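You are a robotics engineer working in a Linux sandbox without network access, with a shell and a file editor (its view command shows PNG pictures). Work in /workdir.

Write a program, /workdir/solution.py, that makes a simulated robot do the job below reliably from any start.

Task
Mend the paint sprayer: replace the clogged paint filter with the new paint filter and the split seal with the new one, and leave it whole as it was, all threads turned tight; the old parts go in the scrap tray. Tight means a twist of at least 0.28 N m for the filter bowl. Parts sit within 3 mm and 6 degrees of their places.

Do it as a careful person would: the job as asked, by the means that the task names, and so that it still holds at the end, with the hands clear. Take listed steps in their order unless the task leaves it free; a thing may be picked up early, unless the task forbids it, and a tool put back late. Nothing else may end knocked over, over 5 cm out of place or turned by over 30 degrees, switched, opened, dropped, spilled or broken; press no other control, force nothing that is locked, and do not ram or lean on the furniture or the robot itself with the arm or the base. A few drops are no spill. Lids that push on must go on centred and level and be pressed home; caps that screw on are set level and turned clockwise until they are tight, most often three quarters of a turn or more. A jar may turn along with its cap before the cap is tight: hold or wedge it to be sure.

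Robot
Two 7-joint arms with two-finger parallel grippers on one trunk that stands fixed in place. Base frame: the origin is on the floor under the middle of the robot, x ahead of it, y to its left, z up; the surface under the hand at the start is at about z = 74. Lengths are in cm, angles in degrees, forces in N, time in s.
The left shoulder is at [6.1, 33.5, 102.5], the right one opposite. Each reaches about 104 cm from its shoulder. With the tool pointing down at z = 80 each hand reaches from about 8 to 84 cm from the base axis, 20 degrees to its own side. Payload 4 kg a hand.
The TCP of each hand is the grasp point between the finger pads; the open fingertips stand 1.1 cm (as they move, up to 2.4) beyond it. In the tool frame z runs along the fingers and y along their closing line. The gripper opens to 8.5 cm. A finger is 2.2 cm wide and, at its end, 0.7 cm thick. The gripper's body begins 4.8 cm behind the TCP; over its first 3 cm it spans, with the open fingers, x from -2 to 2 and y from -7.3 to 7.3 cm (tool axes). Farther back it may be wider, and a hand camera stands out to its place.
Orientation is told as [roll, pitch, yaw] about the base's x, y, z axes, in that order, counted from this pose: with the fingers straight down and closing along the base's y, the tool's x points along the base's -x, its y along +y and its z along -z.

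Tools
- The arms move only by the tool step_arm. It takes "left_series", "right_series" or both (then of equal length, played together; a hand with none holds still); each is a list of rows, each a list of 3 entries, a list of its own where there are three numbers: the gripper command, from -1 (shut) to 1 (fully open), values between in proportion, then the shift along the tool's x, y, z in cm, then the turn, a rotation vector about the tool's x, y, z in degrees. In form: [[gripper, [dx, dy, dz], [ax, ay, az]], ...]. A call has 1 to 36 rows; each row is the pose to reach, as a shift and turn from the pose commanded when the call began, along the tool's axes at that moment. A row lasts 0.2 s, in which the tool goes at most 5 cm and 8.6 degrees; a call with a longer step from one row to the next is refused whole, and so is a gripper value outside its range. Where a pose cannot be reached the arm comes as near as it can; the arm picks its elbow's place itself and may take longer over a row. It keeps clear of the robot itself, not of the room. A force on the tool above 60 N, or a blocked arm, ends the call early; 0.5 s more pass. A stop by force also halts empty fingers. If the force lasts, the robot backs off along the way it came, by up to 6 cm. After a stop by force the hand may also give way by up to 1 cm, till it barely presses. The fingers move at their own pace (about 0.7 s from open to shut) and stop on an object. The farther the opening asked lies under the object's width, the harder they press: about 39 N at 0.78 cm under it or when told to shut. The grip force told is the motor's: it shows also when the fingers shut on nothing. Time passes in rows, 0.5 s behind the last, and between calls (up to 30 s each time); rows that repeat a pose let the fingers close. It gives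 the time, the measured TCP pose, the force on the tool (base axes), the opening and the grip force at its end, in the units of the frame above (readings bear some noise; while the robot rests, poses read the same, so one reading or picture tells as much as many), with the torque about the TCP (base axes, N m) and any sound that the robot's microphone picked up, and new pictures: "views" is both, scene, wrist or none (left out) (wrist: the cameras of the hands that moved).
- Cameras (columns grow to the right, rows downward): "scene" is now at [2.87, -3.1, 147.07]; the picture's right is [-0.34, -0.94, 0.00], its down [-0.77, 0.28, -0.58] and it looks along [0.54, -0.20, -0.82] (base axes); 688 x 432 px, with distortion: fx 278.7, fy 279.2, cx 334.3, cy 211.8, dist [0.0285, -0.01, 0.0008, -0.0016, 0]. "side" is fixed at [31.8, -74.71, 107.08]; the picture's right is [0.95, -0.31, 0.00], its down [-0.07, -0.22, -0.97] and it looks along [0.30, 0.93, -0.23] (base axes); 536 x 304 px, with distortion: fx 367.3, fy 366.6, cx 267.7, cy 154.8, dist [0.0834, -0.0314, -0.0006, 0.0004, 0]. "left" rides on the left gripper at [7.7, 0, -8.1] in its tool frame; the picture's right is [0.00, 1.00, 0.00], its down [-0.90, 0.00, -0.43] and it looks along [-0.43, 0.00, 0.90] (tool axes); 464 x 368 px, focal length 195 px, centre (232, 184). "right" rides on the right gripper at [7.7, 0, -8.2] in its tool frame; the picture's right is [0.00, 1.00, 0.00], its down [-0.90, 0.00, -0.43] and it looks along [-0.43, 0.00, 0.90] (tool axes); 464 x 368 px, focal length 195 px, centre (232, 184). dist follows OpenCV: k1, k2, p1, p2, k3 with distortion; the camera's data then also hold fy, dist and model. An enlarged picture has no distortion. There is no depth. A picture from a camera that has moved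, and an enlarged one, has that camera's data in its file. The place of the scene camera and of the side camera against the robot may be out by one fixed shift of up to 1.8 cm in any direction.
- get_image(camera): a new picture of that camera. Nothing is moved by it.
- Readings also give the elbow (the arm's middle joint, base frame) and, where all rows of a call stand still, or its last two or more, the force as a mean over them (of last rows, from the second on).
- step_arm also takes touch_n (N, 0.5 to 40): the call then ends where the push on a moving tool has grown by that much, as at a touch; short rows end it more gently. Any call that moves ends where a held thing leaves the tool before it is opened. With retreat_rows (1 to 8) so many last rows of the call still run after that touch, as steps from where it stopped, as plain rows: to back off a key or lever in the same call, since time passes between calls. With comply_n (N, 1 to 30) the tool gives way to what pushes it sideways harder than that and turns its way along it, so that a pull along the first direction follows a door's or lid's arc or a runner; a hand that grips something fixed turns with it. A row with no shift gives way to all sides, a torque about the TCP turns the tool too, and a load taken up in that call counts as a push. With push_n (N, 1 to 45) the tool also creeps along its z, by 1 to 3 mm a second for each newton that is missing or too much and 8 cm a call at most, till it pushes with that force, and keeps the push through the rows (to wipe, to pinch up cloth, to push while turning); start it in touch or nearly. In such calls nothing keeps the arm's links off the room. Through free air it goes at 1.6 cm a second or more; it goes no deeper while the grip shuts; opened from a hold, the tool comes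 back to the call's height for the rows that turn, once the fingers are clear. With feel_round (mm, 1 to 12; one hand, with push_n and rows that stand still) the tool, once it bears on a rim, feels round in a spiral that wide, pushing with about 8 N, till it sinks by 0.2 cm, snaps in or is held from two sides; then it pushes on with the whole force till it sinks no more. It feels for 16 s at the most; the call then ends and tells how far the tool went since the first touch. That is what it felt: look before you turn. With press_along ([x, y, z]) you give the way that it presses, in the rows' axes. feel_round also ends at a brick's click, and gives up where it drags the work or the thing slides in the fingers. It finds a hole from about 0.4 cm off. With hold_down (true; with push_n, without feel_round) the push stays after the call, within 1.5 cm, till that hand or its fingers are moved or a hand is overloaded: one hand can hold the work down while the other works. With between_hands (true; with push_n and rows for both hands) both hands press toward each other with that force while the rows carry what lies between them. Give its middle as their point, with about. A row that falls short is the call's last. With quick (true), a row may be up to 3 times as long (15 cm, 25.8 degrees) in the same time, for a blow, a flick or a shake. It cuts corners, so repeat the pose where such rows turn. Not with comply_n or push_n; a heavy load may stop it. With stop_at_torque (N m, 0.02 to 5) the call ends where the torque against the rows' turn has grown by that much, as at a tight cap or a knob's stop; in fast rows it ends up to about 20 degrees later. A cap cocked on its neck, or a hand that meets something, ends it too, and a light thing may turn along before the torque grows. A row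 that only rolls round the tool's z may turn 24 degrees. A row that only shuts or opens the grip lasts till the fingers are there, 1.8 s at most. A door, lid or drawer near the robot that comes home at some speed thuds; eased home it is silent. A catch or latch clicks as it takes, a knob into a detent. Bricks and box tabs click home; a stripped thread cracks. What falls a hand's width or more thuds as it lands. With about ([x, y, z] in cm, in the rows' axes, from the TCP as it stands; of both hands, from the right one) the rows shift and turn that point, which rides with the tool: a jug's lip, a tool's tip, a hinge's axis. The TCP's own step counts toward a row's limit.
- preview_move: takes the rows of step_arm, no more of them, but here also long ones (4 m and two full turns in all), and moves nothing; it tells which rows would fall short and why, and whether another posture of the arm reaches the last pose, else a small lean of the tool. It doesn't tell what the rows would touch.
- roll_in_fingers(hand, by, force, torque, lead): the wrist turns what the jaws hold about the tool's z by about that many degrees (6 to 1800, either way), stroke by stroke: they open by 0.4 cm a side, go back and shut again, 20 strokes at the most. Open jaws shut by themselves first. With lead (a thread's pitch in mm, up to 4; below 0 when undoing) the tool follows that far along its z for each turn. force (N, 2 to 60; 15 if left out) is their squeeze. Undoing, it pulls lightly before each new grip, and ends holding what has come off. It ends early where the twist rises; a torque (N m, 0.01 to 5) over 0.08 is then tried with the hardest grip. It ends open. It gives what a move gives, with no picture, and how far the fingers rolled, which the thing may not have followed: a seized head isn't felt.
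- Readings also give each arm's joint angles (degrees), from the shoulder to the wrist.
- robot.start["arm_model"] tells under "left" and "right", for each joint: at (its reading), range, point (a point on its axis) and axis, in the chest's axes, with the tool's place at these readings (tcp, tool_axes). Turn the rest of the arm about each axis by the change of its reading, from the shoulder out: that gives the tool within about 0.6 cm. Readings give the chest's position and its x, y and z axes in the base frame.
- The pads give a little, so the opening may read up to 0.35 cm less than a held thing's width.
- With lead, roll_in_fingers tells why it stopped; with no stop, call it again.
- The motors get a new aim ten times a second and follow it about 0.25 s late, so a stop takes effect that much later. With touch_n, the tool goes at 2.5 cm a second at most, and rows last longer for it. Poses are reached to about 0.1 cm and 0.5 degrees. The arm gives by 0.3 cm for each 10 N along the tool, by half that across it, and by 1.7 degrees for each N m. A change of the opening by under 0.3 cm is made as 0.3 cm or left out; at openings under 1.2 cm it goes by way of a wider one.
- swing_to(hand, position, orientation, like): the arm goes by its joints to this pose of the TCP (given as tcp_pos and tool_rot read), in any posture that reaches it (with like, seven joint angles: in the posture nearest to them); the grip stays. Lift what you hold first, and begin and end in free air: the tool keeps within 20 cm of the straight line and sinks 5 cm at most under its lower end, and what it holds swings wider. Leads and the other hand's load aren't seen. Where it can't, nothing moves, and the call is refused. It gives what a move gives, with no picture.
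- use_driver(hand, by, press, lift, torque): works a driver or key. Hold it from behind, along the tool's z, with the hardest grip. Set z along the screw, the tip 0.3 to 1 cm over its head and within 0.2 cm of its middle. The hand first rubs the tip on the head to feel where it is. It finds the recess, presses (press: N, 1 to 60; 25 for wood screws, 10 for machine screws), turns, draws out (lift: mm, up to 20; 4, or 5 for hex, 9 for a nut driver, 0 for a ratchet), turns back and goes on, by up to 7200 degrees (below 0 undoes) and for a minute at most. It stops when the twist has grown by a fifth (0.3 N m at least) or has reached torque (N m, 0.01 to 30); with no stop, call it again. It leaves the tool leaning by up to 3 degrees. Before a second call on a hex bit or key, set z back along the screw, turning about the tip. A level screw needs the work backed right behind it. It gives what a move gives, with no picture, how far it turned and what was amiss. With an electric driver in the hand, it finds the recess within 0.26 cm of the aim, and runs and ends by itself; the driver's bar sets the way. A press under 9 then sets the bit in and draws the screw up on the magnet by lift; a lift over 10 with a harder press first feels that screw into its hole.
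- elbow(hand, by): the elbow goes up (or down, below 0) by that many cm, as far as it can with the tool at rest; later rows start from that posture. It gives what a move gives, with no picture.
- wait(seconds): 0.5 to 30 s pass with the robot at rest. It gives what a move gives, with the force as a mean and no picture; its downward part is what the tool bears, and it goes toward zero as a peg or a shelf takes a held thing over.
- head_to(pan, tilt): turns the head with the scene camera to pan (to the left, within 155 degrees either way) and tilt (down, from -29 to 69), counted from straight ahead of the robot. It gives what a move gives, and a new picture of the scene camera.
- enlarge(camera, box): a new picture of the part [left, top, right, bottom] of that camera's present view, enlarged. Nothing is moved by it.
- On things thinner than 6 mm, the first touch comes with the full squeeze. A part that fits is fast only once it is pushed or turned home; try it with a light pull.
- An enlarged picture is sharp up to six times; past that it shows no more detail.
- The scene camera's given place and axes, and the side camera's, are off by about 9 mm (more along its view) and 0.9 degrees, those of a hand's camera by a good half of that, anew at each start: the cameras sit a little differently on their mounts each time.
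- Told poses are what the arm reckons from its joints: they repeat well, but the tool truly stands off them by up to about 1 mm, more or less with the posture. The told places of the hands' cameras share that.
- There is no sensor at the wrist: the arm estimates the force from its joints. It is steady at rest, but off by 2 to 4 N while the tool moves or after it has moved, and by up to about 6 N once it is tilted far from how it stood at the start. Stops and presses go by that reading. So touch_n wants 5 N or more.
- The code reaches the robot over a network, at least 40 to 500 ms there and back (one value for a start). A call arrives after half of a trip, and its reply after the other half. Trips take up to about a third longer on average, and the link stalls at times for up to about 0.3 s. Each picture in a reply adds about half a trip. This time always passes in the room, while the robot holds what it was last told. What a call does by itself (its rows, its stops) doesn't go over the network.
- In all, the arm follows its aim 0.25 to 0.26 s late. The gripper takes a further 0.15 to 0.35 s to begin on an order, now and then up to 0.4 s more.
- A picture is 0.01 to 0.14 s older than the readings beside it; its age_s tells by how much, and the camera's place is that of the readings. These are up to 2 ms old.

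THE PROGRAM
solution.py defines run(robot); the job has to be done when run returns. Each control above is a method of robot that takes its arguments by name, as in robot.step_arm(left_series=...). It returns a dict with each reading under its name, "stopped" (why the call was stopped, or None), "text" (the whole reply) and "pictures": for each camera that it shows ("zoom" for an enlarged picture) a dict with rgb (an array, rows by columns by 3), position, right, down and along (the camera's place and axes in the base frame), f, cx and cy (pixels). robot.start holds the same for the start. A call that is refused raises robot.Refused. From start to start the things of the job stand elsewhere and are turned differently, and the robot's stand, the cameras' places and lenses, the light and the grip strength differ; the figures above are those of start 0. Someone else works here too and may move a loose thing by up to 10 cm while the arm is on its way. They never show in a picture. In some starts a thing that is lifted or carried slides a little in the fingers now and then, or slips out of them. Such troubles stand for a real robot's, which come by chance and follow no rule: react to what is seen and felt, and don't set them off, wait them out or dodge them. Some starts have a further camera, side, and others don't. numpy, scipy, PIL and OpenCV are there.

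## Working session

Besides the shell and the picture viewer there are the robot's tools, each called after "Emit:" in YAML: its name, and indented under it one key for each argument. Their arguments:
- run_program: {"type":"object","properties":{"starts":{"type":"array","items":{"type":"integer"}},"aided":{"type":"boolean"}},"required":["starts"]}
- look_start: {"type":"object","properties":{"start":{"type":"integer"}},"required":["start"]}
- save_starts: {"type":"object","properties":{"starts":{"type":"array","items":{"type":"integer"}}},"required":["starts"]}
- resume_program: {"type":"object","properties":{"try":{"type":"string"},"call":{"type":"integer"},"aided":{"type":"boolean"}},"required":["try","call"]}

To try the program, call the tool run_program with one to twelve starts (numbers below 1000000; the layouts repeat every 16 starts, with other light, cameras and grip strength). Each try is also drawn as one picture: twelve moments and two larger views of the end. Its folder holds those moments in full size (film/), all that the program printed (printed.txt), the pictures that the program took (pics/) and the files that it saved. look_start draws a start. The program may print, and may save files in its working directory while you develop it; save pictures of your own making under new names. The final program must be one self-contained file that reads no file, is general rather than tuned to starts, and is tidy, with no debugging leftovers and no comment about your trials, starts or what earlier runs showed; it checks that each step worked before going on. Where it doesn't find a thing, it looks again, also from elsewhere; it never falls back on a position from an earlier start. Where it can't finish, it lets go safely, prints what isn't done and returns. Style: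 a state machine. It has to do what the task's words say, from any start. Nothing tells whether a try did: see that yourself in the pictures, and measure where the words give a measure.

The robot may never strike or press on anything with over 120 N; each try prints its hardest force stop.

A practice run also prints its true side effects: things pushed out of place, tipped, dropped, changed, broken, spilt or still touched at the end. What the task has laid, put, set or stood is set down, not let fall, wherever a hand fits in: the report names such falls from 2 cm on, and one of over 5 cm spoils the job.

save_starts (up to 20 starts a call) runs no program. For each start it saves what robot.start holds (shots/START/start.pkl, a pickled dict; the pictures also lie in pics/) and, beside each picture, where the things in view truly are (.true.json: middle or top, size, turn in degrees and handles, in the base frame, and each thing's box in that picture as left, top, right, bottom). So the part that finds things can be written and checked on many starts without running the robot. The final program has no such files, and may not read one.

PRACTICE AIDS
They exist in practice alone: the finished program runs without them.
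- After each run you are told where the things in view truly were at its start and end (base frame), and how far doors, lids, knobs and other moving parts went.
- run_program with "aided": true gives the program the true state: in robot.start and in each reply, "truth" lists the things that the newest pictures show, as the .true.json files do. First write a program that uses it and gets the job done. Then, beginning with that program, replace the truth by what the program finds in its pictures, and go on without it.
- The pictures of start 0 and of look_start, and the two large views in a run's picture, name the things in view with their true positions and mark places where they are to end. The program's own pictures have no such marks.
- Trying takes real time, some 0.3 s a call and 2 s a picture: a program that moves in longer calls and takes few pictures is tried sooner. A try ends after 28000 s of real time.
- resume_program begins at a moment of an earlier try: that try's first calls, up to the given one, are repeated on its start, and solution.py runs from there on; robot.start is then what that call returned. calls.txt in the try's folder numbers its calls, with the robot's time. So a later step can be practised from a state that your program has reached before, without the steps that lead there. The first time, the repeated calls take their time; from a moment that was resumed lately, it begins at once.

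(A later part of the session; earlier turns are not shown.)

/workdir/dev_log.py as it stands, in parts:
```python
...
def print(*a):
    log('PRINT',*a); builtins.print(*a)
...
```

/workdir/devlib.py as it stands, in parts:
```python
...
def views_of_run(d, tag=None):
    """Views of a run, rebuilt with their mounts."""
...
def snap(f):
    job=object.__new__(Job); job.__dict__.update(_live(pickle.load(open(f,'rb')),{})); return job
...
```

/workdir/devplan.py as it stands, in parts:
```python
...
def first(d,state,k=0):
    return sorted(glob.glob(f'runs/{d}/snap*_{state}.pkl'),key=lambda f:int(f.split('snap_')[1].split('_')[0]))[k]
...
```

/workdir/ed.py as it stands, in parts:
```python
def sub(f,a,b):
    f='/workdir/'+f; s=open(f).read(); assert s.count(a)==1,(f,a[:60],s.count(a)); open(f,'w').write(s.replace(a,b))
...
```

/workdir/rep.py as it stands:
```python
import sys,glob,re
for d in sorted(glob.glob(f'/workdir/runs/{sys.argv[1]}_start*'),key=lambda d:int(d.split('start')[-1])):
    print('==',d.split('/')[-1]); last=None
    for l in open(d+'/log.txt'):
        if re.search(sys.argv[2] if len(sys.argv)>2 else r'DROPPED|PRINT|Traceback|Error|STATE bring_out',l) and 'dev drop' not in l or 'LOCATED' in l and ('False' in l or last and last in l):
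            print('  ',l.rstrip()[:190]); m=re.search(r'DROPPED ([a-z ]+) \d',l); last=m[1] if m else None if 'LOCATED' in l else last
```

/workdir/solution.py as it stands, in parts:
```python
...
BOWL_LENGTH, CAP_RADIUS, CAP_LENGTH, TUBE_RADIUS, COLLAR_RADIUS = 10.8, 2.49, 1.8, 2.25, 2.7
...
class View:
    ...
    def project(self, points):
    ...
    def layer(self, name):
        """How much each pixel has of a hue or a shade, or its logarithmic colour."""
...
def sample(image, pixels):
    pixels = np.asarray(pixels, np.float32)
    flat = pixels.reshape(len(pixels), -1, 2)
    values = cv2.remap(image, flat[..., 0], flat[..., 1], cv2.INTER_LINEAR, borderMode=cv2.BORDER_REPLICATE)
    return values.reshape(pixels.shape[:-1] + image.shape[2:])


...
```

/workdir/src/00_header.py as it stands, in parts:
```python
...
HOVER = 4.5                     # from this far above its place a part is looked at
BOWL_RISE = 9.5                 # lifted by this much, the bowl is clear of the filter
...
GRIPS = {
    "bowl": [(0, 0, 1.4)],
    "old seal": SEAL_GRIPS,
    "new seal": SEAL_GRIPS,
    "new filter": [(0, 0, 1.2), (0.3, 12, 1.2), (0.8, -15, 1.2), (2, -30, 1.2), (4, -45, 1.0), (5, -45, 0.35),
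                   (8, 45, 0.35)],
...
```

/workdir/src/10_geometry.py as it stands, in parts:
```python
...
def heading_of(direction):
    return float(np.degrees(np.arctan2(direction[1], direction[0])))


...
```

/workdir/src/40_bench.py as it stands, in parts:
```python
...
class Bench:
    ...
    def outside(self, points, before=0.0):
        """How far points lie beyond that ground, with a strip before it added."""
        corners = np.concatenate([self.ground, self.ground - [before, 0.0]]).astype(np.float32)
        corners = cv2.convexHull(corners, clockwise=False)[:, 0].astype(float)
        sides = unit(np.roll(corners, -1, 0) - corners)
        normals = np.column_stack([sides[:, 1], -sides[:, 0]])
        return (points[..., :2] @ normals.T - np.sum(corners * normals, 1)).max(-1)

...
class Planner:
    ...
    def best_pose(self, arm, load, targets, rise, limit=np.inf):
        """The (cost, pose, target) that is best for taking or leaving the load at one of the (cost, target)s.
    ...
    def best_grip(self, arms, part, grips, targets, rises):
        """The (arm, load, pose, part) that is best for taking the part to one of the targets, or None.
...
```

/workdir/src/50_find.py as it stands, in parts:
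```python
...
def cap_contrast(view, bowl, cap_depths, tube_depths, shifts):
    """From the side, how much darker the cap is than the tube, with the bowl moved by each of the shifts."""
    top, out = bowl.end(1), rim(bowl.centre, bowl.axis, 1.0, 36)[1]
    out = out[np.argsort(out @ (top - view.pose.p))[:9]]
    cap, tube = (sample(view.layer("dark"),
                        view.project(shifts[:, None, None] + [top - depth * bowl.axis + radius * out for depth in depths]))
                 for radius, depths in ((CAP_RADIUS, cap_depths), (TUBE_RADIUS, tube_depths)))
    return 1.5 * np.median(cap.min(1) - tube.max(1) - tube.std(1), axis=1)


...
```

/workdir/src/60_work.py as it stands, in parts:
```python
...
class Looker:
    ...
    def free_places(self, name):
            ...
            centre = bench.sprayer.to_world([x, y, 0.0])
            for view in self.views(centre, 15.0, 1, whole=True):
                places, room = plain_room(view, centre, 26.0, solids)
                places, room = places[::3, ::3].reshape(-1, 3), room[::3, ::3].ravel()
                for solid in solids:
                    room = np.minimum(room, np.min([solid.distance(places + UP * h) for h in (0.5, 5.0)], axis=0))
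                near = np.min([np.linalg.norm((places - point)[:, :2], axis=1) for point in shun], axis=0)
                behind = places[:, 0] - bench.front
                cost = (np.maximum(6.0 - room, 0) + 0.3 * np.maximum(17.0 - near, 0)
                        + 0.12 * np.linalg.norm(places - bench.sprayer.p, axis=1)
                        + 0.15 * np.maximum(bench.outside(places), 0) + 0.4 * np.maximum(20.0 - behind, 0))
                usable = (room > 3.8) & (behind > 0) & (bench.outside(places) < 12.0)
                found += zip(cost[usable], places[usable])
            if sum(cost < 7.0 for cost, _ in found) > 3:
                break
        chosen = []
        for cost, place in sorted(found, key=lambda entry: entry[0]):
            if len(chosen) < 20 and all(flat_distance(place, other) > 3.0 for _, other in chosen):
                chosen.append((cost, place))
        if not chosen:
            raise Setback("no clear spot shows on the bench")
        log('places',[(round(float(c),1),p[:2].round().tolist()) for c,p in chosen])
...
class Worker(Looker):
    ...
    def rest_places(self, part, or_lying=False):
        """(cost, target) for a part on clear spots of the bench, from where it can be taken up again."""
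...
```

```bash
cd /workdir && for r in 044 048; do for d in runs/${r}_start*; do echo "$d $(grep -m1 'bowl share' $d/log.txt | cut -c20-) | $(grep -m1 'GRIP bowl' $d/log.txt | cut -c20-40) | $(grep -m1 'HOVER bowl' $d/log.txt | cut -c20-140)"; done; done 2>/dev/null; for d in runs/054_start* runs/053_start*; do echo "$d $(grep -m1 'bowl share' $d/log.txt | cut -c20-) | $(grep -m1 'GRIP bowl' $d/log.txt | cut -c20-40) | $(grep -m1 -E 'HOVER bowl|DROPPED' $d/log.txt | cut -c20-140)"; done; cat devplan.py devlib.py
```

```text
runs/044_start208  |  | 
runs/044_start209  |  | 
runs/044_start210  |  | 
runs/044_start211  |  | 
runs/044_start212  |  | 
runs/044_start213  |  | 
runs/044_start214  |  | 
runs/044_start215  |  | 
runs/044_start216  |  | 
runs/044_start217  |  | 
runs/044_start218  |  | 
runs/044_start219  |  | 
runs/048_start0 bowl share 0.82 [58.99  5.08 90.01] | GRIP bowl left slant  | HOVER bowl [69.41  5.08 79.4 ] [0. 0. 1.] lean [0. 0.] hd -90 posture [   3.    81.7 -117.5   10.1] risk 0.0 open 4.91
runs/048_start1 bowl share 0.79 [59.    5.   90.02] | GRIP bowl left slant  | HOVER bowl [68.23  7.41 79.4 ] [0. 0. 1.] lean [0. 0.] hd -105 posture [   4.8   76.8 -102.    10.3] risk 0.0 open 4.99
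runs/048_start10 bowl share 0.74 [58.99  4.97 90.01] | GRIP bowl left slant  | HOVER bowl [68.26  6.18 79.4 ] [0. 0. 1.] lean [0. 0.] hd -120 posture [  4.4  77.9 -87.8  10.3] risk 0.0 open 4.92
runs/048_start12 bowl share 0.78 [58.97 -0.05 89.99] | GRIP bowl left slant  | HOVER bowl [69.4  25.15 79.4 ] [0. 0. 1.] lean [0. 0.] hd -90 posture [   8.3   69.5 -103.3   10.7] risk 5.4 open 4.93
runs/048_start13 bowl share 0.78 [63.91 10.04 89.99] | GRIP bowl left slant  | HOVER bowl [69.59 35.25 79.4 ] [0. 0. 1.] lean [0. 0.] hd -90 posture [  8.9  68.4 -94.4  10.8] risk 5.4 open 4.93
runs/048_start2 bowl share 0.76 [58.91 10.   89.98] | GRIP bowl left slant  | HOVER bowl [68.1  35.19 79.4 ] [0. 0. 1.] lean [0. 0.] hd -90 posture [ 10.1  66.5 -94.9  10.9] risk 5.4 open 4.99
runs/048_start3 bowl share 0.8 [58.97 -0.09 89.99] | GRIP bowl left slant  | HOVER bowl [68.12  1.1  79.4 ] [0. 0. 1.] lean [0. 0.] hd -120 posture [  2.4  83.6 -90.6  10.1] risk 0.0 open 4.93
runs/048_start4 bowl share 0.79 [58.98  4.94 90.01] | GRIP bowl left slant  | HOVER bowl [67.09  7.35 79.4 ] [0. 0. 1.] lean [0. 0.] hd -105 posture [   6.1   73.8 -103.1   10.4] risk 0.3 open 4.88
runs/048_start5 bowl share 0.79 [59.21  0.01 89.95] | GRIP bowl left slant  | HOVER bowl [64.81 25.21 79.4 ] [0. 0. 1.] lean [0. 0.] hd -90 posture [  12.9   62.2 -105.5   11.3] risk 5.4 open 4.93
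runs/048_start6 bowl share 0.79 [58.99  5.02 90.01] | GRIP bowl left slant  | HOVER bowl [69.41  2.62 79.4 ] [0. 0. 1.] lean [0. 0.] hd -90 posture [   2.2   84.3 -118.9   10.1] risk 0.0 open 4.92
runs/048_start7 bowl share 0.77 [59.04 25.   90.01] | GRIP bowl left slant  | HOVER bowl [68.27 27.4  79.4 ] [0. 0. 1.] lean [0. 0.] hd -105 posture [  9.8  66.9 -87.   10.9] risk 0.0 open 4.91
runs/048_start8 bowl share 0.79 [59.06  5.17 90.  ] | GRIP bowl left slant  | HOVER bowl [68.33  6.38 79.4 ] [0. 0. 1.] lean [0. 0.] hd -120 posture [  4.4  77.7 -87.6  10.3] risk 0.0 open 4.92
runs/054_start2 bowl share 0.75 [58.92 10.   90.  ] | GRIP bowl left slant  | HOVER bowl [72.91 35.2  79.4 ] [0. 0. 1.] lean [0. 0.] hd -90 posture [  5.4  75.4 -93.1  10.4] risk 5.4 open 4.99
runs/054_start300 bowl share 0.76 [59.09 -0.01 90.01] | GRIP bowl left slant  | DROPPED bowl 0.93 [52.74 -8.4  86.3 ]
runs/054_start301 bowl share 0.79 [64.01  9.99 89.97] | GRIP bowl left slant  | HOVER bowl [57.67  1.6  79.4 ] [0. 0. 1.] lean [0. 0.] hd -105 posture [  11.4   64.4 -113.6   11.1] risk 0.0 open 4.88
runs/054_start302 bowl share 0.81 [59.02  4.92 89.97] | GRIP bowl left slant  | DROPPED bowl 0.73 [49.79 18.31 93.55]
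runs/054_start303 bowl share 0.77 [58.93  4.99 89.97] | GRIP bowl left slant  | DROPPED bowl 0.35 [61.4   4.76 95.92]
runs/054_start304 bowl share 0.8 [59.    5.04 90.02] | GRIP bowl left slant  | DROPPED bowl 0.74 [66.27  8.26 95.9 ]
runs/054_start305 bowl share 0.75 [58.87  4.93 90.01] | GRIP bowl left slant  | DROPPED bowl 0.88 [69.16  7.39 88.7 ]
runs/054_start309 bowl share 0.76 [59.07  0.02 90.02] | GRIP bowl right slant | HOVER bowl [68.26 -2.38 79.4 ] [0. 0. 1.] lean [0. 0.] hd -30 posture [   2.6   82.9 -120.4   10.1] risk 0.0 open 4.93
runs/054_start314 bowl share 0.77 [58.94  4.96 89.98] | GRIP bowl left slant  | HOVER bowl [68.21  6.17 79.4 ] [0. 0. 1.] lean [0. 0.] hd -120 posture [  4.5  77.6 -87.9  10.3] risk 0.0 open 4.88
runs/054_start8 bowl share 0.82 [59.04  5.12 89.95] | GRIP bowl left slant  | HOVER bowl [68.34  6.33 79.4 ] [0. 0. 1.] lean [0. 0.] hd -120 posture [  4.4  77.8 -87.7  10.3] risk 0.0 open 4.92
runs/053_start0 bowl share 0.78 [59.02  5.04 90.  ] | GRIP bowl left slant  | DROPPED bowl 0.7 [67.42  5.94 91.1 ]
runs/053_start1 bowl share 0.77 [58.99  5.   90.  ] | GRIP bowl left slant  | DROPPED bowl 0.16 [59.91  5.38 95.93]
runs/053_start11 bowl share 0.78 [59.01  9.9  90.01] | GRIP bowl left slant  | DROPPED bowl 0.94 [68.25 12.31 88.7 ]
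runs/053_start2 bowl share 0.77 [58.92 10.02 89.98] | GRIP bowl left slant  | DROPPED bowl 0.93 [70.5  35.22 86.28]
runs/053_start3 bowl share 0.76 [58.97 -0.08 89.98] | GRIP bowl left slant  | DROPPED bowl 0.62 [64.52  3.02 95.9 ]
runs/053_start4 bowl share 0.81 [58.98  4.94 89.99] | GRIP bowl left slant  | DROPPED bowl 0.51 [63.62  6.74 95.9 ]
runs/053_start6 bowl share 0.82 [58.95  4.99 89.99] | GRIP bowl left slant  | DROPPED bowl 0.95 [68.83  2.88 86.3 ]
runs/053_start7 bowl share 0.74 [59.05 25.01 89.99] | GRIP bowl left slant  | DROPPED bowl 0.21 [60.79 25.43 95.94]
runs/053_start8 bowl share 0.82 [59.06  5.17 89.98] | GRIP bowl left slant  | DROPPED bowl 0.72 [66.41  6.06 93.5 ]
runs/053_start9 bowl share 0.77 [58.9   4.96 90.02] | GRIP bowl left slant  | DROPPED bowl 0.34 [60.89 16.12 94.37]
from devlib import *
def F(g): return None if g is None else (g[0].side,'slant',round(np.degrees(np.arctan2(g[1].axis[0],-g[1].axis[2]))),np.round(g[1].centre,2).tolist(),np.round(split_attitude(g[2].R)[0]).tolist(),round(split_attitude(g[2].R)[1]))
def fake_places(job,name=None):
    b=job.bench; out=[]
    for x in np.arange(48,74,4.):
        for y in np.arange(-30,40,4.):
            p=np.array([x,y,74.]); room=min(min(s.distance(p+UP*h) for h in (.5,5)) for s in b.solids(['bench']))
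            if room>4.5 and b.outside(p)<10: out.append((0.05*np.linalg.norm(p-b.sprayer.p)+max(6-room,0)+0.2*max(22-(x-b.front),0),p))
    return sorted(out,key=lambda e:e[0])[:10]
Job.free_places=fake_places

def first(d,state,k=0):
    return sorted(glob.glob(f'runs/{d}/snap*_{state}.pkl'),key=lambda f:int(f.split('snap_')[1].split('_')[0]))[k]
def why(j,name,grips):
    b=j.bench; p=b.parts[name]; print(name,p.centre,p.axis,{k:v.centre.round(1).tolist() for k,v in b.parts.items()},'tray',b.tray.p)
    for c,*g in grips:
        res=[]
        for arm in j.arms:
          for e in ([p,p.placed(p.centre,-p.axis)] if 'filter' in name and p.axis[2]<.5 else [p]):
            load=load_for(p,*g); w=width_of(load)
            ok=[q for _,q in holding_poses(load,e,j.planner.spin_step) if arm.strain(q)+arm.strain(q.shifted(UP*HOVER))<np.inf]
            hand=np.concatenate([body_of(w),body_of(w+j.planner.finger_room)])
            for q in ok:
                pts=np.concatenate([q.to_world(hand),q.shifted(way_out(q)*2).to_world(hand)])
                res.append(min((round(float(so.distance(pts).min()),2),so.name,arm.side) for so in b.solids([name])))
        if res: print('  ',g,len(res),sorted(res)[::-1][:3])
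def judge(j,p):
    b=j.bench; b.parts[p.name]=p; t0=time.time()
    T=j.rest_places(p,True); task=j.arms,p,SPARE_GRIPS[p.name.split()[-1]],T,(HOVER,HOVER)
    g=j.planner.best_grip(*task)
    if g:
        cost,pose,t=j.planner.best_pose(g[0],g[1],T,HOVER)
        return F(g),'depth',round(g[1].end(1)@g[1].axis,1),'stand' if t.axis[2]>.5 else 'lay',t.centre,'risk',round(j.planner.risk([g[2]],body_of(width_of(g[1])+j.planner.finger_room),[p.name])),round(time.time()-t0)
    return 'NONE',[o for o in b.movable() if o!=p.name and Planner(b.without(o)).best_grip(*task)],round(time.time()-t0)
def ax(tilt,hd): return turn(UP*hd)@turn([0,tilt,0])@UP
import pickle, json, glob, os, sys, time
from PIL import Image
for _f in sorted(glob.glob('/workdir/src/*.py')): exec(compile(open(_f).read(),_f,'exec'))
np.set_printoptions(precision=2,suppress=True,linewidth=170)
def draw(img,v,P,col=(0,255,0),s=1):
    for u in v.project(P):
        if np.all(np.abs(u)<5000): cv2.circle(img,(int(round(((u[0]+.5)*s-.5)*16)),int(round(((u[1]+.5)*s-.5)*16))),10,col,-1,cv2.LINE_AA,4)
def big(v,s): return cv2.resize(v.rgb,None,fx=s,fy=s,interpolation=cv2.INTER_CUBIC)
def show(ims,cols,name='/tmp/m.png'):
    h=max(i.shape[0] for i in ims); w=max(i.shape[1] for i in ims)
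    W=np.zeros((h*((len(ims)+cols-1)//cols),w*cols,3),np.uint8)
    for k,i in enumerate(ims): W[(k//cols)*h:(k//cols)*h+i.shape[0],(k%cols)*w:(k%cols)*w+i.shape[1]]=i
    cv2.imwrite(name,W[...,::-1])
def wirebox(img,v,b,col=(255,255,0),s=1):
    C=b.pose.to_world(np.array(list(itertools.product(*zip(-b.half,b.half)))))
    if (v.pose.to_local(C)[:,2]<1).any(): return
    U=(v.project(C)+.5)*s-.5
    for i in range(8):
        for k in (1,2,4):
            if not i&k: cv2.line(img,tuple(np.round(U[i]).astype(int).tolist()),tuple(np.round(U[i|k]).astype(int).tolist()),col,1,cv2.LINE_AA)
def load(path):
    j=json.load(open(path+'.json')); j['rgb']=np.array(Image.open(path+'.png').convert('RGB'))
    for k in ('position','right','down','along'): j[k]=np.array(j[k])
    return j
def truth_of(i):
    seen={}
    for f in glob.glob(f'/workdir/shots/{i}/pics/*.true.json'):
        for t in json.load(open(f))['things']:
            if 'centre' in t: seen[t['name']]=t
    return seen

def views_of_run(d, tag=None):
    """Views of a run, rebuilt with their mounts."""
    js=[(f[:-5],json.load(open(f))) for f in sorted(glob.glob(d+'/pics/*.json')) if 'true' not in f and 'scene' not in f and 'side' not in f]
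    out=[]; k=0
    for l in open(d+'/views.jsonl'):
        r=json.loads(l)
        while k<len(js) and not (np.allclose(js[k][1]['position'],r['pos'],atol=.02) and abs(js[k][1]['f']-r['f'])<.2 and not js[k][0].endswith(('000_left','000_right'))): k+=1
        if k==len(js): break
        name=js[k][0]; k+=1
        if tag and tag not in r['tag']: continue
        v=View(load(name),np.array(r['mount'])); v.tool=Pose(*r['tool']); v.hand=hand_boxes(v.tool,r['opening']); v.blockers=list(v.hand); v.r=r; v.name=name; v.truth=r['truth']
        out.append(v)
    return out
def crop(img,u,half):
    x,y=int(u[0]),int(u[1]); p=cv2.copyMakeBorder(img,half,half,half,half,0); return p[max(y,0):max(y,0)+2*half,max(x,0):max(x,0)+2*half]
def small(im,s): return cv2.resize(im,None,fx=s,fy=s,interpolation=cv2.INTER_AREA)
RUNS=['runs/016_start4']+sorted(glob.glob('runs/017_start*'),key=lambda d:int(d.split('start')[1]))
log=print
_tr=lambda n:None
def vw(r,m):
    v=View(r['pic'],m); v.tool=Pose(r['p'],Rotation.from_euler('xyz',r['rot'],degrees=True).as_matrix()@FINGERS_DOWN); v.hand=hand_boxes(v.tool,r['w']); v.blockers=list(v.hand); return v

def _live(o,memo):
    if isinstance(o,dict) and '__cls' in o:
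        if id(o) not in memo:
            x=memo[id(o)]=object.__new__(globals()[o['__cls']]); x.__dict__.update({k:_live(v,memo) for k,v in o.items() if k!='__cls'})
        return memo[id(o)]
    if isinstance(o,dict): return {k:_live(v,memo) for k,v in o.items()}
    if isinstance(o,(list,tuple)): return type(o)(_live(v,memo) for v in o)
    return o
def snap(f):
    job=object.__new__(Job); job.__dict__.update(_live(pickle.load(open(f,'rb')),{})); return job
Planner.finger_room,Planner.spin_step=FINGER_ROOM,15
Bench.snags=()
```

```bash
cd /workdir && cp -r src src_bak_054 && cat ed.py && python - <<'E'
from ed import *
sub('src/60_work.py','''                cost = (np.maximum(6.0 - room, 0) + 0.3 * np.maximum(17.0 - near, 0)
                        + 0.12 * np.linalg.norm(places - bench.sprayer.p, axis=1)
                        + 0.15 * np.maximum(bench.outside(places), 0) + 0.4 * np.maximum(20.0 - behind, 0))''',
'''                cost = (3.0 * np.maximum(6.0 - room, 0) + 0.9 * np.maximum(17.0 - near, 0)
                        + 0.36 * np.linalg.norm(places - bench.sprayer.p, axis=1)
                        + 0.45 * np.maximum(bench.outside(places), 0) + 1.3 * np.maximum(20.0 - behind, 0))''')
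sub('src/60_work.py','if sum(cost < 7.0 for cost, _ in found) > 3:','if sum(cost < 21.0 for cost, _ in found) > 3:')
E
cat > t48.py <<'E'
from devlib import *
import re,ast
from devplan import first
# replay the choice of the bowl's rest place from the logged pictures
for d in sorted(glob.glob('runs/054_start*')+glob.glob('runs/053_start*')+glob.glob('runs/048_start*')):
    j=snap(first(d.split('/')[1],'take_off_bowl')); b=j.bench
    print(d,b.sprayer.p[:2].round(),'front',round(b.front,1),'filter',b.parts['new filter'].centre.round(),'tray',b.tray.p[:2].round())
E
python t48.py
```

```text
def sub(f,a,b):
    f='/workdir/'+f; s=open(f).read(); assert s.count(a)==1,(f,a[:60],s.count(a)); open(f,'w').write(s.replace(a,b))
def between(f,a,b,new):
    """replace from the start of a up to (not including) b"""
    f='/workdir/'+f; s=open(f).read(); assert s.count(a)==1,(f,a,s.count(a)); i=s.index(a); j=len(s) if b is None else s.index(b,i+len(a)); open(f,'w').write(s[:i]+new+s[j:])
runs/048_start0 [59.  5.] front 43.8 filter [61. -2. 78.] tray [ 51. -17.]
runs/048_start1 [59.  5.] front 44.4 filter [66.  1. 78.] tray [52. -7.]
runs/048_start10 [59.  5.] front 44.6 filter [75.  2. 78.] tray [ 51. -17.]
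runs/048_start12 [59. -0.] front 44.2 filter [66.  4. 78.] tray [ 52. -21.]
runs/048_start13 [64. 10.] front 49.5 filter [ 72. -11.  78.] tray [ 58. -11.]
runs/048_start2 [59. 10.] front 52.9 filter [ 76. -11.  78.] tray [71. 11.]
runs/048_start3 [59. -0.] front 52.2 filter [76. -1. 78.] tray [ 61. -26.]
runs/048_start4 [59.  5.] front 44.6 filter [72.  1. 75.] tray [ 52. -17.]
runs/048_start5 [59.  0.] front 45.9 filter [52.  2. 78.] tray [ 53. -12.]
runs/048_start6 [59.  5.] front 45.0 filter [ 80. -13.  78.] tray [ 52. -10.]
runs/048_start7 [59. 25.] front 44.7 filter [57. 32. 78.] tray [54.  9.]
runs/048_start8 [59.  5.] front 45.6 filter [ 76. -10.  79.] tray [ 54. -11.]
runs/053_start0 [59.  5.] front 43.8 filter [61. -2. 78.] tray [ 51. -17.]
runs/053_start1 [59.  5.] front 44.4 filter [66.  1. 78.] tray [52. -7.]
runs/053_start11 [59. 10.] front 45.8 filter [71.  2. 78.] tray [54. -2.]
runs/053_start2 [59. 10.] front 52.9 filter [ 76. -11.  78.] tray [71. 11.]
runs/053_start3 [59. -0.] front 52.1 filter [76. -1. 78.] tray [ 61. -26.]
runs/053_start4 [59.  5.] front 44.6 filter [72.  1. 75.] tray [ 52. -17.]
runs/053_start6 [59.  5.] front 45.0 filter [ 80. -13.  78.] tray [ 52. -10.]
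runs/053_start7 [59. 25.] front 44.7 filter [57. 32. 78.] tray [54.  9.]
runs/053_start8 [59.  5.] front 45.6 filter [ 76. -10.  79.] tray [ 54. -11.]
runs/053_start9 [59.  5.] front 43.7 filter [ 78. -11.  78.] tray [ 50. -16.]
runs/054_start2 [59. 10.] front 52.9 filter [ 76. -11.  78.] tray [71. 11.]
runs/054_start300 [59. -0.] front 44.3 filter [66.  4. 78.] tray [ 52. -21.]
runs/054_start301 [64. 10.] front 49.6 filter [ 72. -11.  78.] tray [ 58. -11.]
runs/054_start302 [59.  5.] front 46.4 filter [ 68. -15.  78.] tray [54. -9.]
runs/054_start303 [59.  5.] front 47.0 filter [ 73. -16.  78.] tray [ 55. -18.]
runs/054_start304 [59.  5.] front 43.8 filter [61. -2. 78.] tray [ 51. -17.]
runs/054_start305 [59.  5.] front 44.4 filter [66.  1. 78.] tray [51. -7.]
runs/054_start309 [59.  0.] front 45.7 filter [52.  2. 78.] tray [ 53. -12.]
runs/054_start314 [59.  5.] front 44.5 filter [75.  2. 78.] tray [ 51. -17.]
runs/054_start8 [59.  5.] front 45.6 filter [ 76. -10.  79.] tray [ 54. -11.]
```

```bash
cd /workdir && cat > t48.py <<'E'
from devlib import *
def first(d,state,k=0):
    return sorted(glob.glob(f'runs/{d}/snap*_{state}.pkl'),key=lambda f:int(f.split('snap_')[1].split('_')[0]))[k]
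log=lambda *a:None
import devlib; devlib.log=log
for d in sorted(glob.glob('runs/054_start*')+glob.glob('runs/053_start[3467]')+glob.glob('runs/053_start9')+glob.glob('runs/053_start11')):
    f=first(d.split('/')[1],'take_off_bowl'); n=int(f.split('snap_')[1].split('_')[0])
    j=snap(f); b=j.bench
    V=[v for v in views_of_run(d,'free_places') if n<=v.r['n']<n+14]
    it=iter(V)
    def views(*a,**k):
        v=next(it,None)
        if v is not None: yield v
    j.views=views
    T=j.rest_places(b.parts['bowl'])
    g=j.planner.best_grip(j.arms,b.parts['bowl'],GRIPS['bowl'],T,(BOWL_RISE,HOVER))
    c,pose,t=j.planner.best_pose(g[0],g[1],T,HOVER)
    print(d,len(V),b.sprayer.p[:2].round(),'hd',round(heading_of(b.sprayer.R[:,0])),'filter',b.parts['new filter'].centre[:2].round(),g[0].side,'->',t.centre[:2].round(),round(c,1),[(round(c),t.centre[:2].round().tolist()) for c,t in sorted(T,key=lambda e:e[0])[:4]])
E
python t48.py
```

```text
runs/053_start11 1 [59. 10.] hd 0 filter [71.  2.] left -> [68. 12.] 15.4 [(15, [68.0, 12.0]), (21, [66.0, 35.0]), (23, [69.0, 35.0]), (24, [73.0, 35.0])]
runs/053_start3 1 [59. -0.] hd 0 filter [76. -1.] left -> [68.  1.] 27.3 [(23, [72.0, 25.0]), (24, [68.0, 1.0]), (25, [68.0, -2.0]), (26, [68.0, 25.0])]
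runs/053_start4 1 [59.  5.] hd 0 filter [72.  1.] left -> [67.  7.] 18.8 [(18, [67.0, 7.0]), (21, [69.0, 30.0]), (21, [65.0, 30.0]), (24, [74.0, 30.0])]
runs/053_start6 1 [59.  5.] hd 0 filter [ 80. -13.] left -> [69.  3.] 21.5 [(17, [69.0, 3.0]), (20, [65.0, 30.0]), (21, [73.0, 30.0]), (23, [69.0, 31.0])]
runs/053_start7 1 [59. 25.] hd 0 filter [57. 32.] left -> [68. 27.] 15.9 [(16, [68.0, 27.0]), (17, [67.0, 24.0]), (21, [68.0, 50.0]), (21, [65.0, 50.0])]
runs/053_start9 1 [59.  5.] hd 0 filter [ 78. -11.] left -> [63. 30.] 27.4 [(20, [63.0, 30.0]), (22, [74.0, 30.0]), (23, [69.0, 31.0]), (27, [60.0, 30.0])]
runs/054_start2 1 [59. 10.] hd 0 filter [ 76. -11.] left -> [73. 35.] 29.2 [(21, [73.0, 35.0]), (25, [69.0, 35.0]), (30, [66.0, 35.0]), (33, [62.0, 35.0])]
runs/054_start300 1 [59. -0.] hd 0 filter [66.  4.] left -> [70. 25.] 27.5 [(20, [70.0, 25.0]), (21, [65.0, 25.0]), (23, [73.0, 26.0]), (25, [61.0, 25.0])]
runs/054_start301 1 [64. 10.] hd 0 filter [ 72. -11.] left -> [70. 35.] 27.9 [(20, [70.0, 35.0]), (24, [66.0, 35.0]), (25, [74.0, 35.0]), (29, [62.0, 34.0])]
runs/054_start302 1 [59.  5.] hd 0 filter [ 68. -15.] left -> [72. 30.] 28.8 [(21, [72.0, 30.0]), (22, [67.0, 31.0]), (23, [63.0, 30.0]), (24, [75.0, 30.0])]
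runs/054_start303 1 [59.  5.] hd 0 filter [ 73. -16.] left -> [68.  3.] 21.5 [(19, [68.0, 3.0]), (21, [73.0, 30.0]), (22, [68.0, 31.0]), (23, [65.0, 30.0])]
runs/054_start304 1 [59.  5.] hd 0 filter [61. -2.] left -> [68.  7.] 16.8 [(16, [68.0, 7.0]), (21, [69.0, 30.0]), (21, [65.0, 30.0]), (24, [61.0, 30.0])]
runs/054_start305 1 [59.  5.] hd 0 filter [66.  1.] left -> [69.  7.] 19.5 [(18, [69.0, 7.0]), (20, [69.0, 30.0]), (21, [64.0, 30.0]), (24, [73.0, 31.0])]
runs/054_start309 1 [59.  0.] hd 0 filter [52.  2.] right -> [68. -2.] 21.6 [(18, [68.0, -2.0]), (22, [66.0, 25.0]), (22, [74.0, 25.0]), (24, [71.0, 25.0])]
runs/054_start314 1 [59.  5.] hd 0 filter [75.  2.] left -> [68.  6.] 15.6 [(15, [68.0, 6.0]), (20, [68.0, 3.0]), (20, [69.0, 30.0]), (21, [65.0, 30.0])]
runs/054_start8 1 [59.  5.] hd 0 filter [ 76. -10.] left -> [68.  6.] 14.8 [(14, [68.0, 6.0]), (21, [68.0, 30.0]), (22, [65.0, 30.0]), (23, [72.0, 30.0])]
```

```bash
cd /workdir && python rep.py 053 | cut -c1-170 | sed -n '/start7/,/start8/p' | head -30; grep -n "41\.[0-9]" runs/053_start7/log.txt | cut -c1-200 | head
```

```text
== 053_start7
   [ 71  275.3   8.2] DROPPED bowl 0.21 [60.79 25.43 95.94]
   [ 86  319.0  29.7] LOCATED bowl True [80.49 33.78 76.49] [-0.69 -0.73  0.  ] truth ([80.4, 33.6, 76.6], 91)
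   [128  419.1  62.9] STATE bring_out
   [130  423.7  68.6] PRINT bring_out: no hand fits round the bowl
   [173  537.3 107.7] LOCATED old filter False   truth None
   [173  537.3 107.7] PRINT The old filter does not show anywhere.
   [177  548.1 109.6] STATE bring_out
   [179  552.4 114.8] PRINT bring_out: no hand fits round the bowl
   [192  587.4 125.4] STATE bring_out
   [194  591.8 130.4] PRINT bring_out: no hand fits round the bowl
   [207  628.4 143.0] STATE bring_out
   [209  632.9 148.2] PRINT bring_out: no hand fits round the bowl
   [222  668.6 159.6] STATE bring_out
   [224  673.0 164.6] PRINT bring_out: no hand fits round the bowl
   [237  710.0 176.0] STATE bring_out
   [239  714.4 181.0] PRINT bring_out: no hand fits round the bowl
   [252  751.6 194.1] STATE bring_out
   [254  756.1 199.2] PRINT bring_out: no hand fits round the bowl
   [267  791.4 210.5] STATE bring_out
   [269  795.9 215.9] PRINT bring_out: no hand fits round the bowl
   [282  831.2 226.9] STATE bring_out
   [284  835.7 231.9] PRINT bring_out: no hand fits round the bowl
   [297  871.5 243.8] STATE bring_out
   [299  875.9 248.9] PRINT bring_out: no hand fits round the bowl
   [312  911.0 259.8] STATE bring_out
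   [314  915.4 264.7] PRINT bring_out: no hand fits round the bowl
   [327  951.8 276.9] STATE bring_out
   [329  956.2 282.0] PRINT bring_out: no hand fits round the bowl
   [345  995.7 291.9] PRINT Not done: the clogged filter is not in the tray; the split seal is not in the tray; the new seal is not fitted; the new filter is not fitted; 
53:[124  411.6  60.9] see old filter [41.8  32.62 75.61] [-0.  1. -0.] 0.56 2 truth None
54:[124  411.6  60.9] LOCATED old filter True [41.49 32.63 75.18] [-0.  1.  0.] truth None
90:[173  537.3 107.7] see old filter [41.86 52.2  75.64] [0.03 1.   0.04] 0.48 2 truth None
129:[205  623.9 141.7] see new filter [56.62 32.33 78.95] [-0.  0.  1.] 1.0 2 truth ([56.6, 32.3, 78.4], 0)
225:[291  856.5 241.6] see bowl [80.55 33.73 76.26] [-0.69 -0.72 -0.02] 0.78 9 truth ([80.4, 33.6, 76.6], 91)
226:[291  856.5 241.6] LOCATED bowl True [80.51 33.68 76.49] [-0.69 -0.72  0.  ] truth ([80.4, 33.6, 76.6], 91)
227:[291  856.5 241.6] STATE decide
228:[291  856.5 241.6] STATE look_over
229:[293  863.7 241.9] STATE decide
230:[293  863.7 241.9] STATE find_part
```

```bash
cd /workdir && python - <<'E'
from ed import *
sub('src/50_find.py','''    cap, tube = (sample(view.layer("dark"),
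                        view.project(shifts[:, None, None] + [top - depth * bowl.axis + radius * out for depth in depths]))
                 for radius, depths in ((CAP_RADIUS, cap_depths), (TUBE_RADIUS, tube_depths)))
''','''    bands = ([top - depth * bowl.axis + radius * out for depth in depths]
             for radius, depths in ((CAP_RADIUS, cap_depths), (TUBE_RADIUS, tube_depths)))
    cap, tube = (sample(view.layer("dark"), view.project(shifts[:, None, None] + band)) for band in bands)
''')
E
python final.py; python -m pyflakes solution.py
```

```text
2216 lines
python3.13: No module named pyflakes
```

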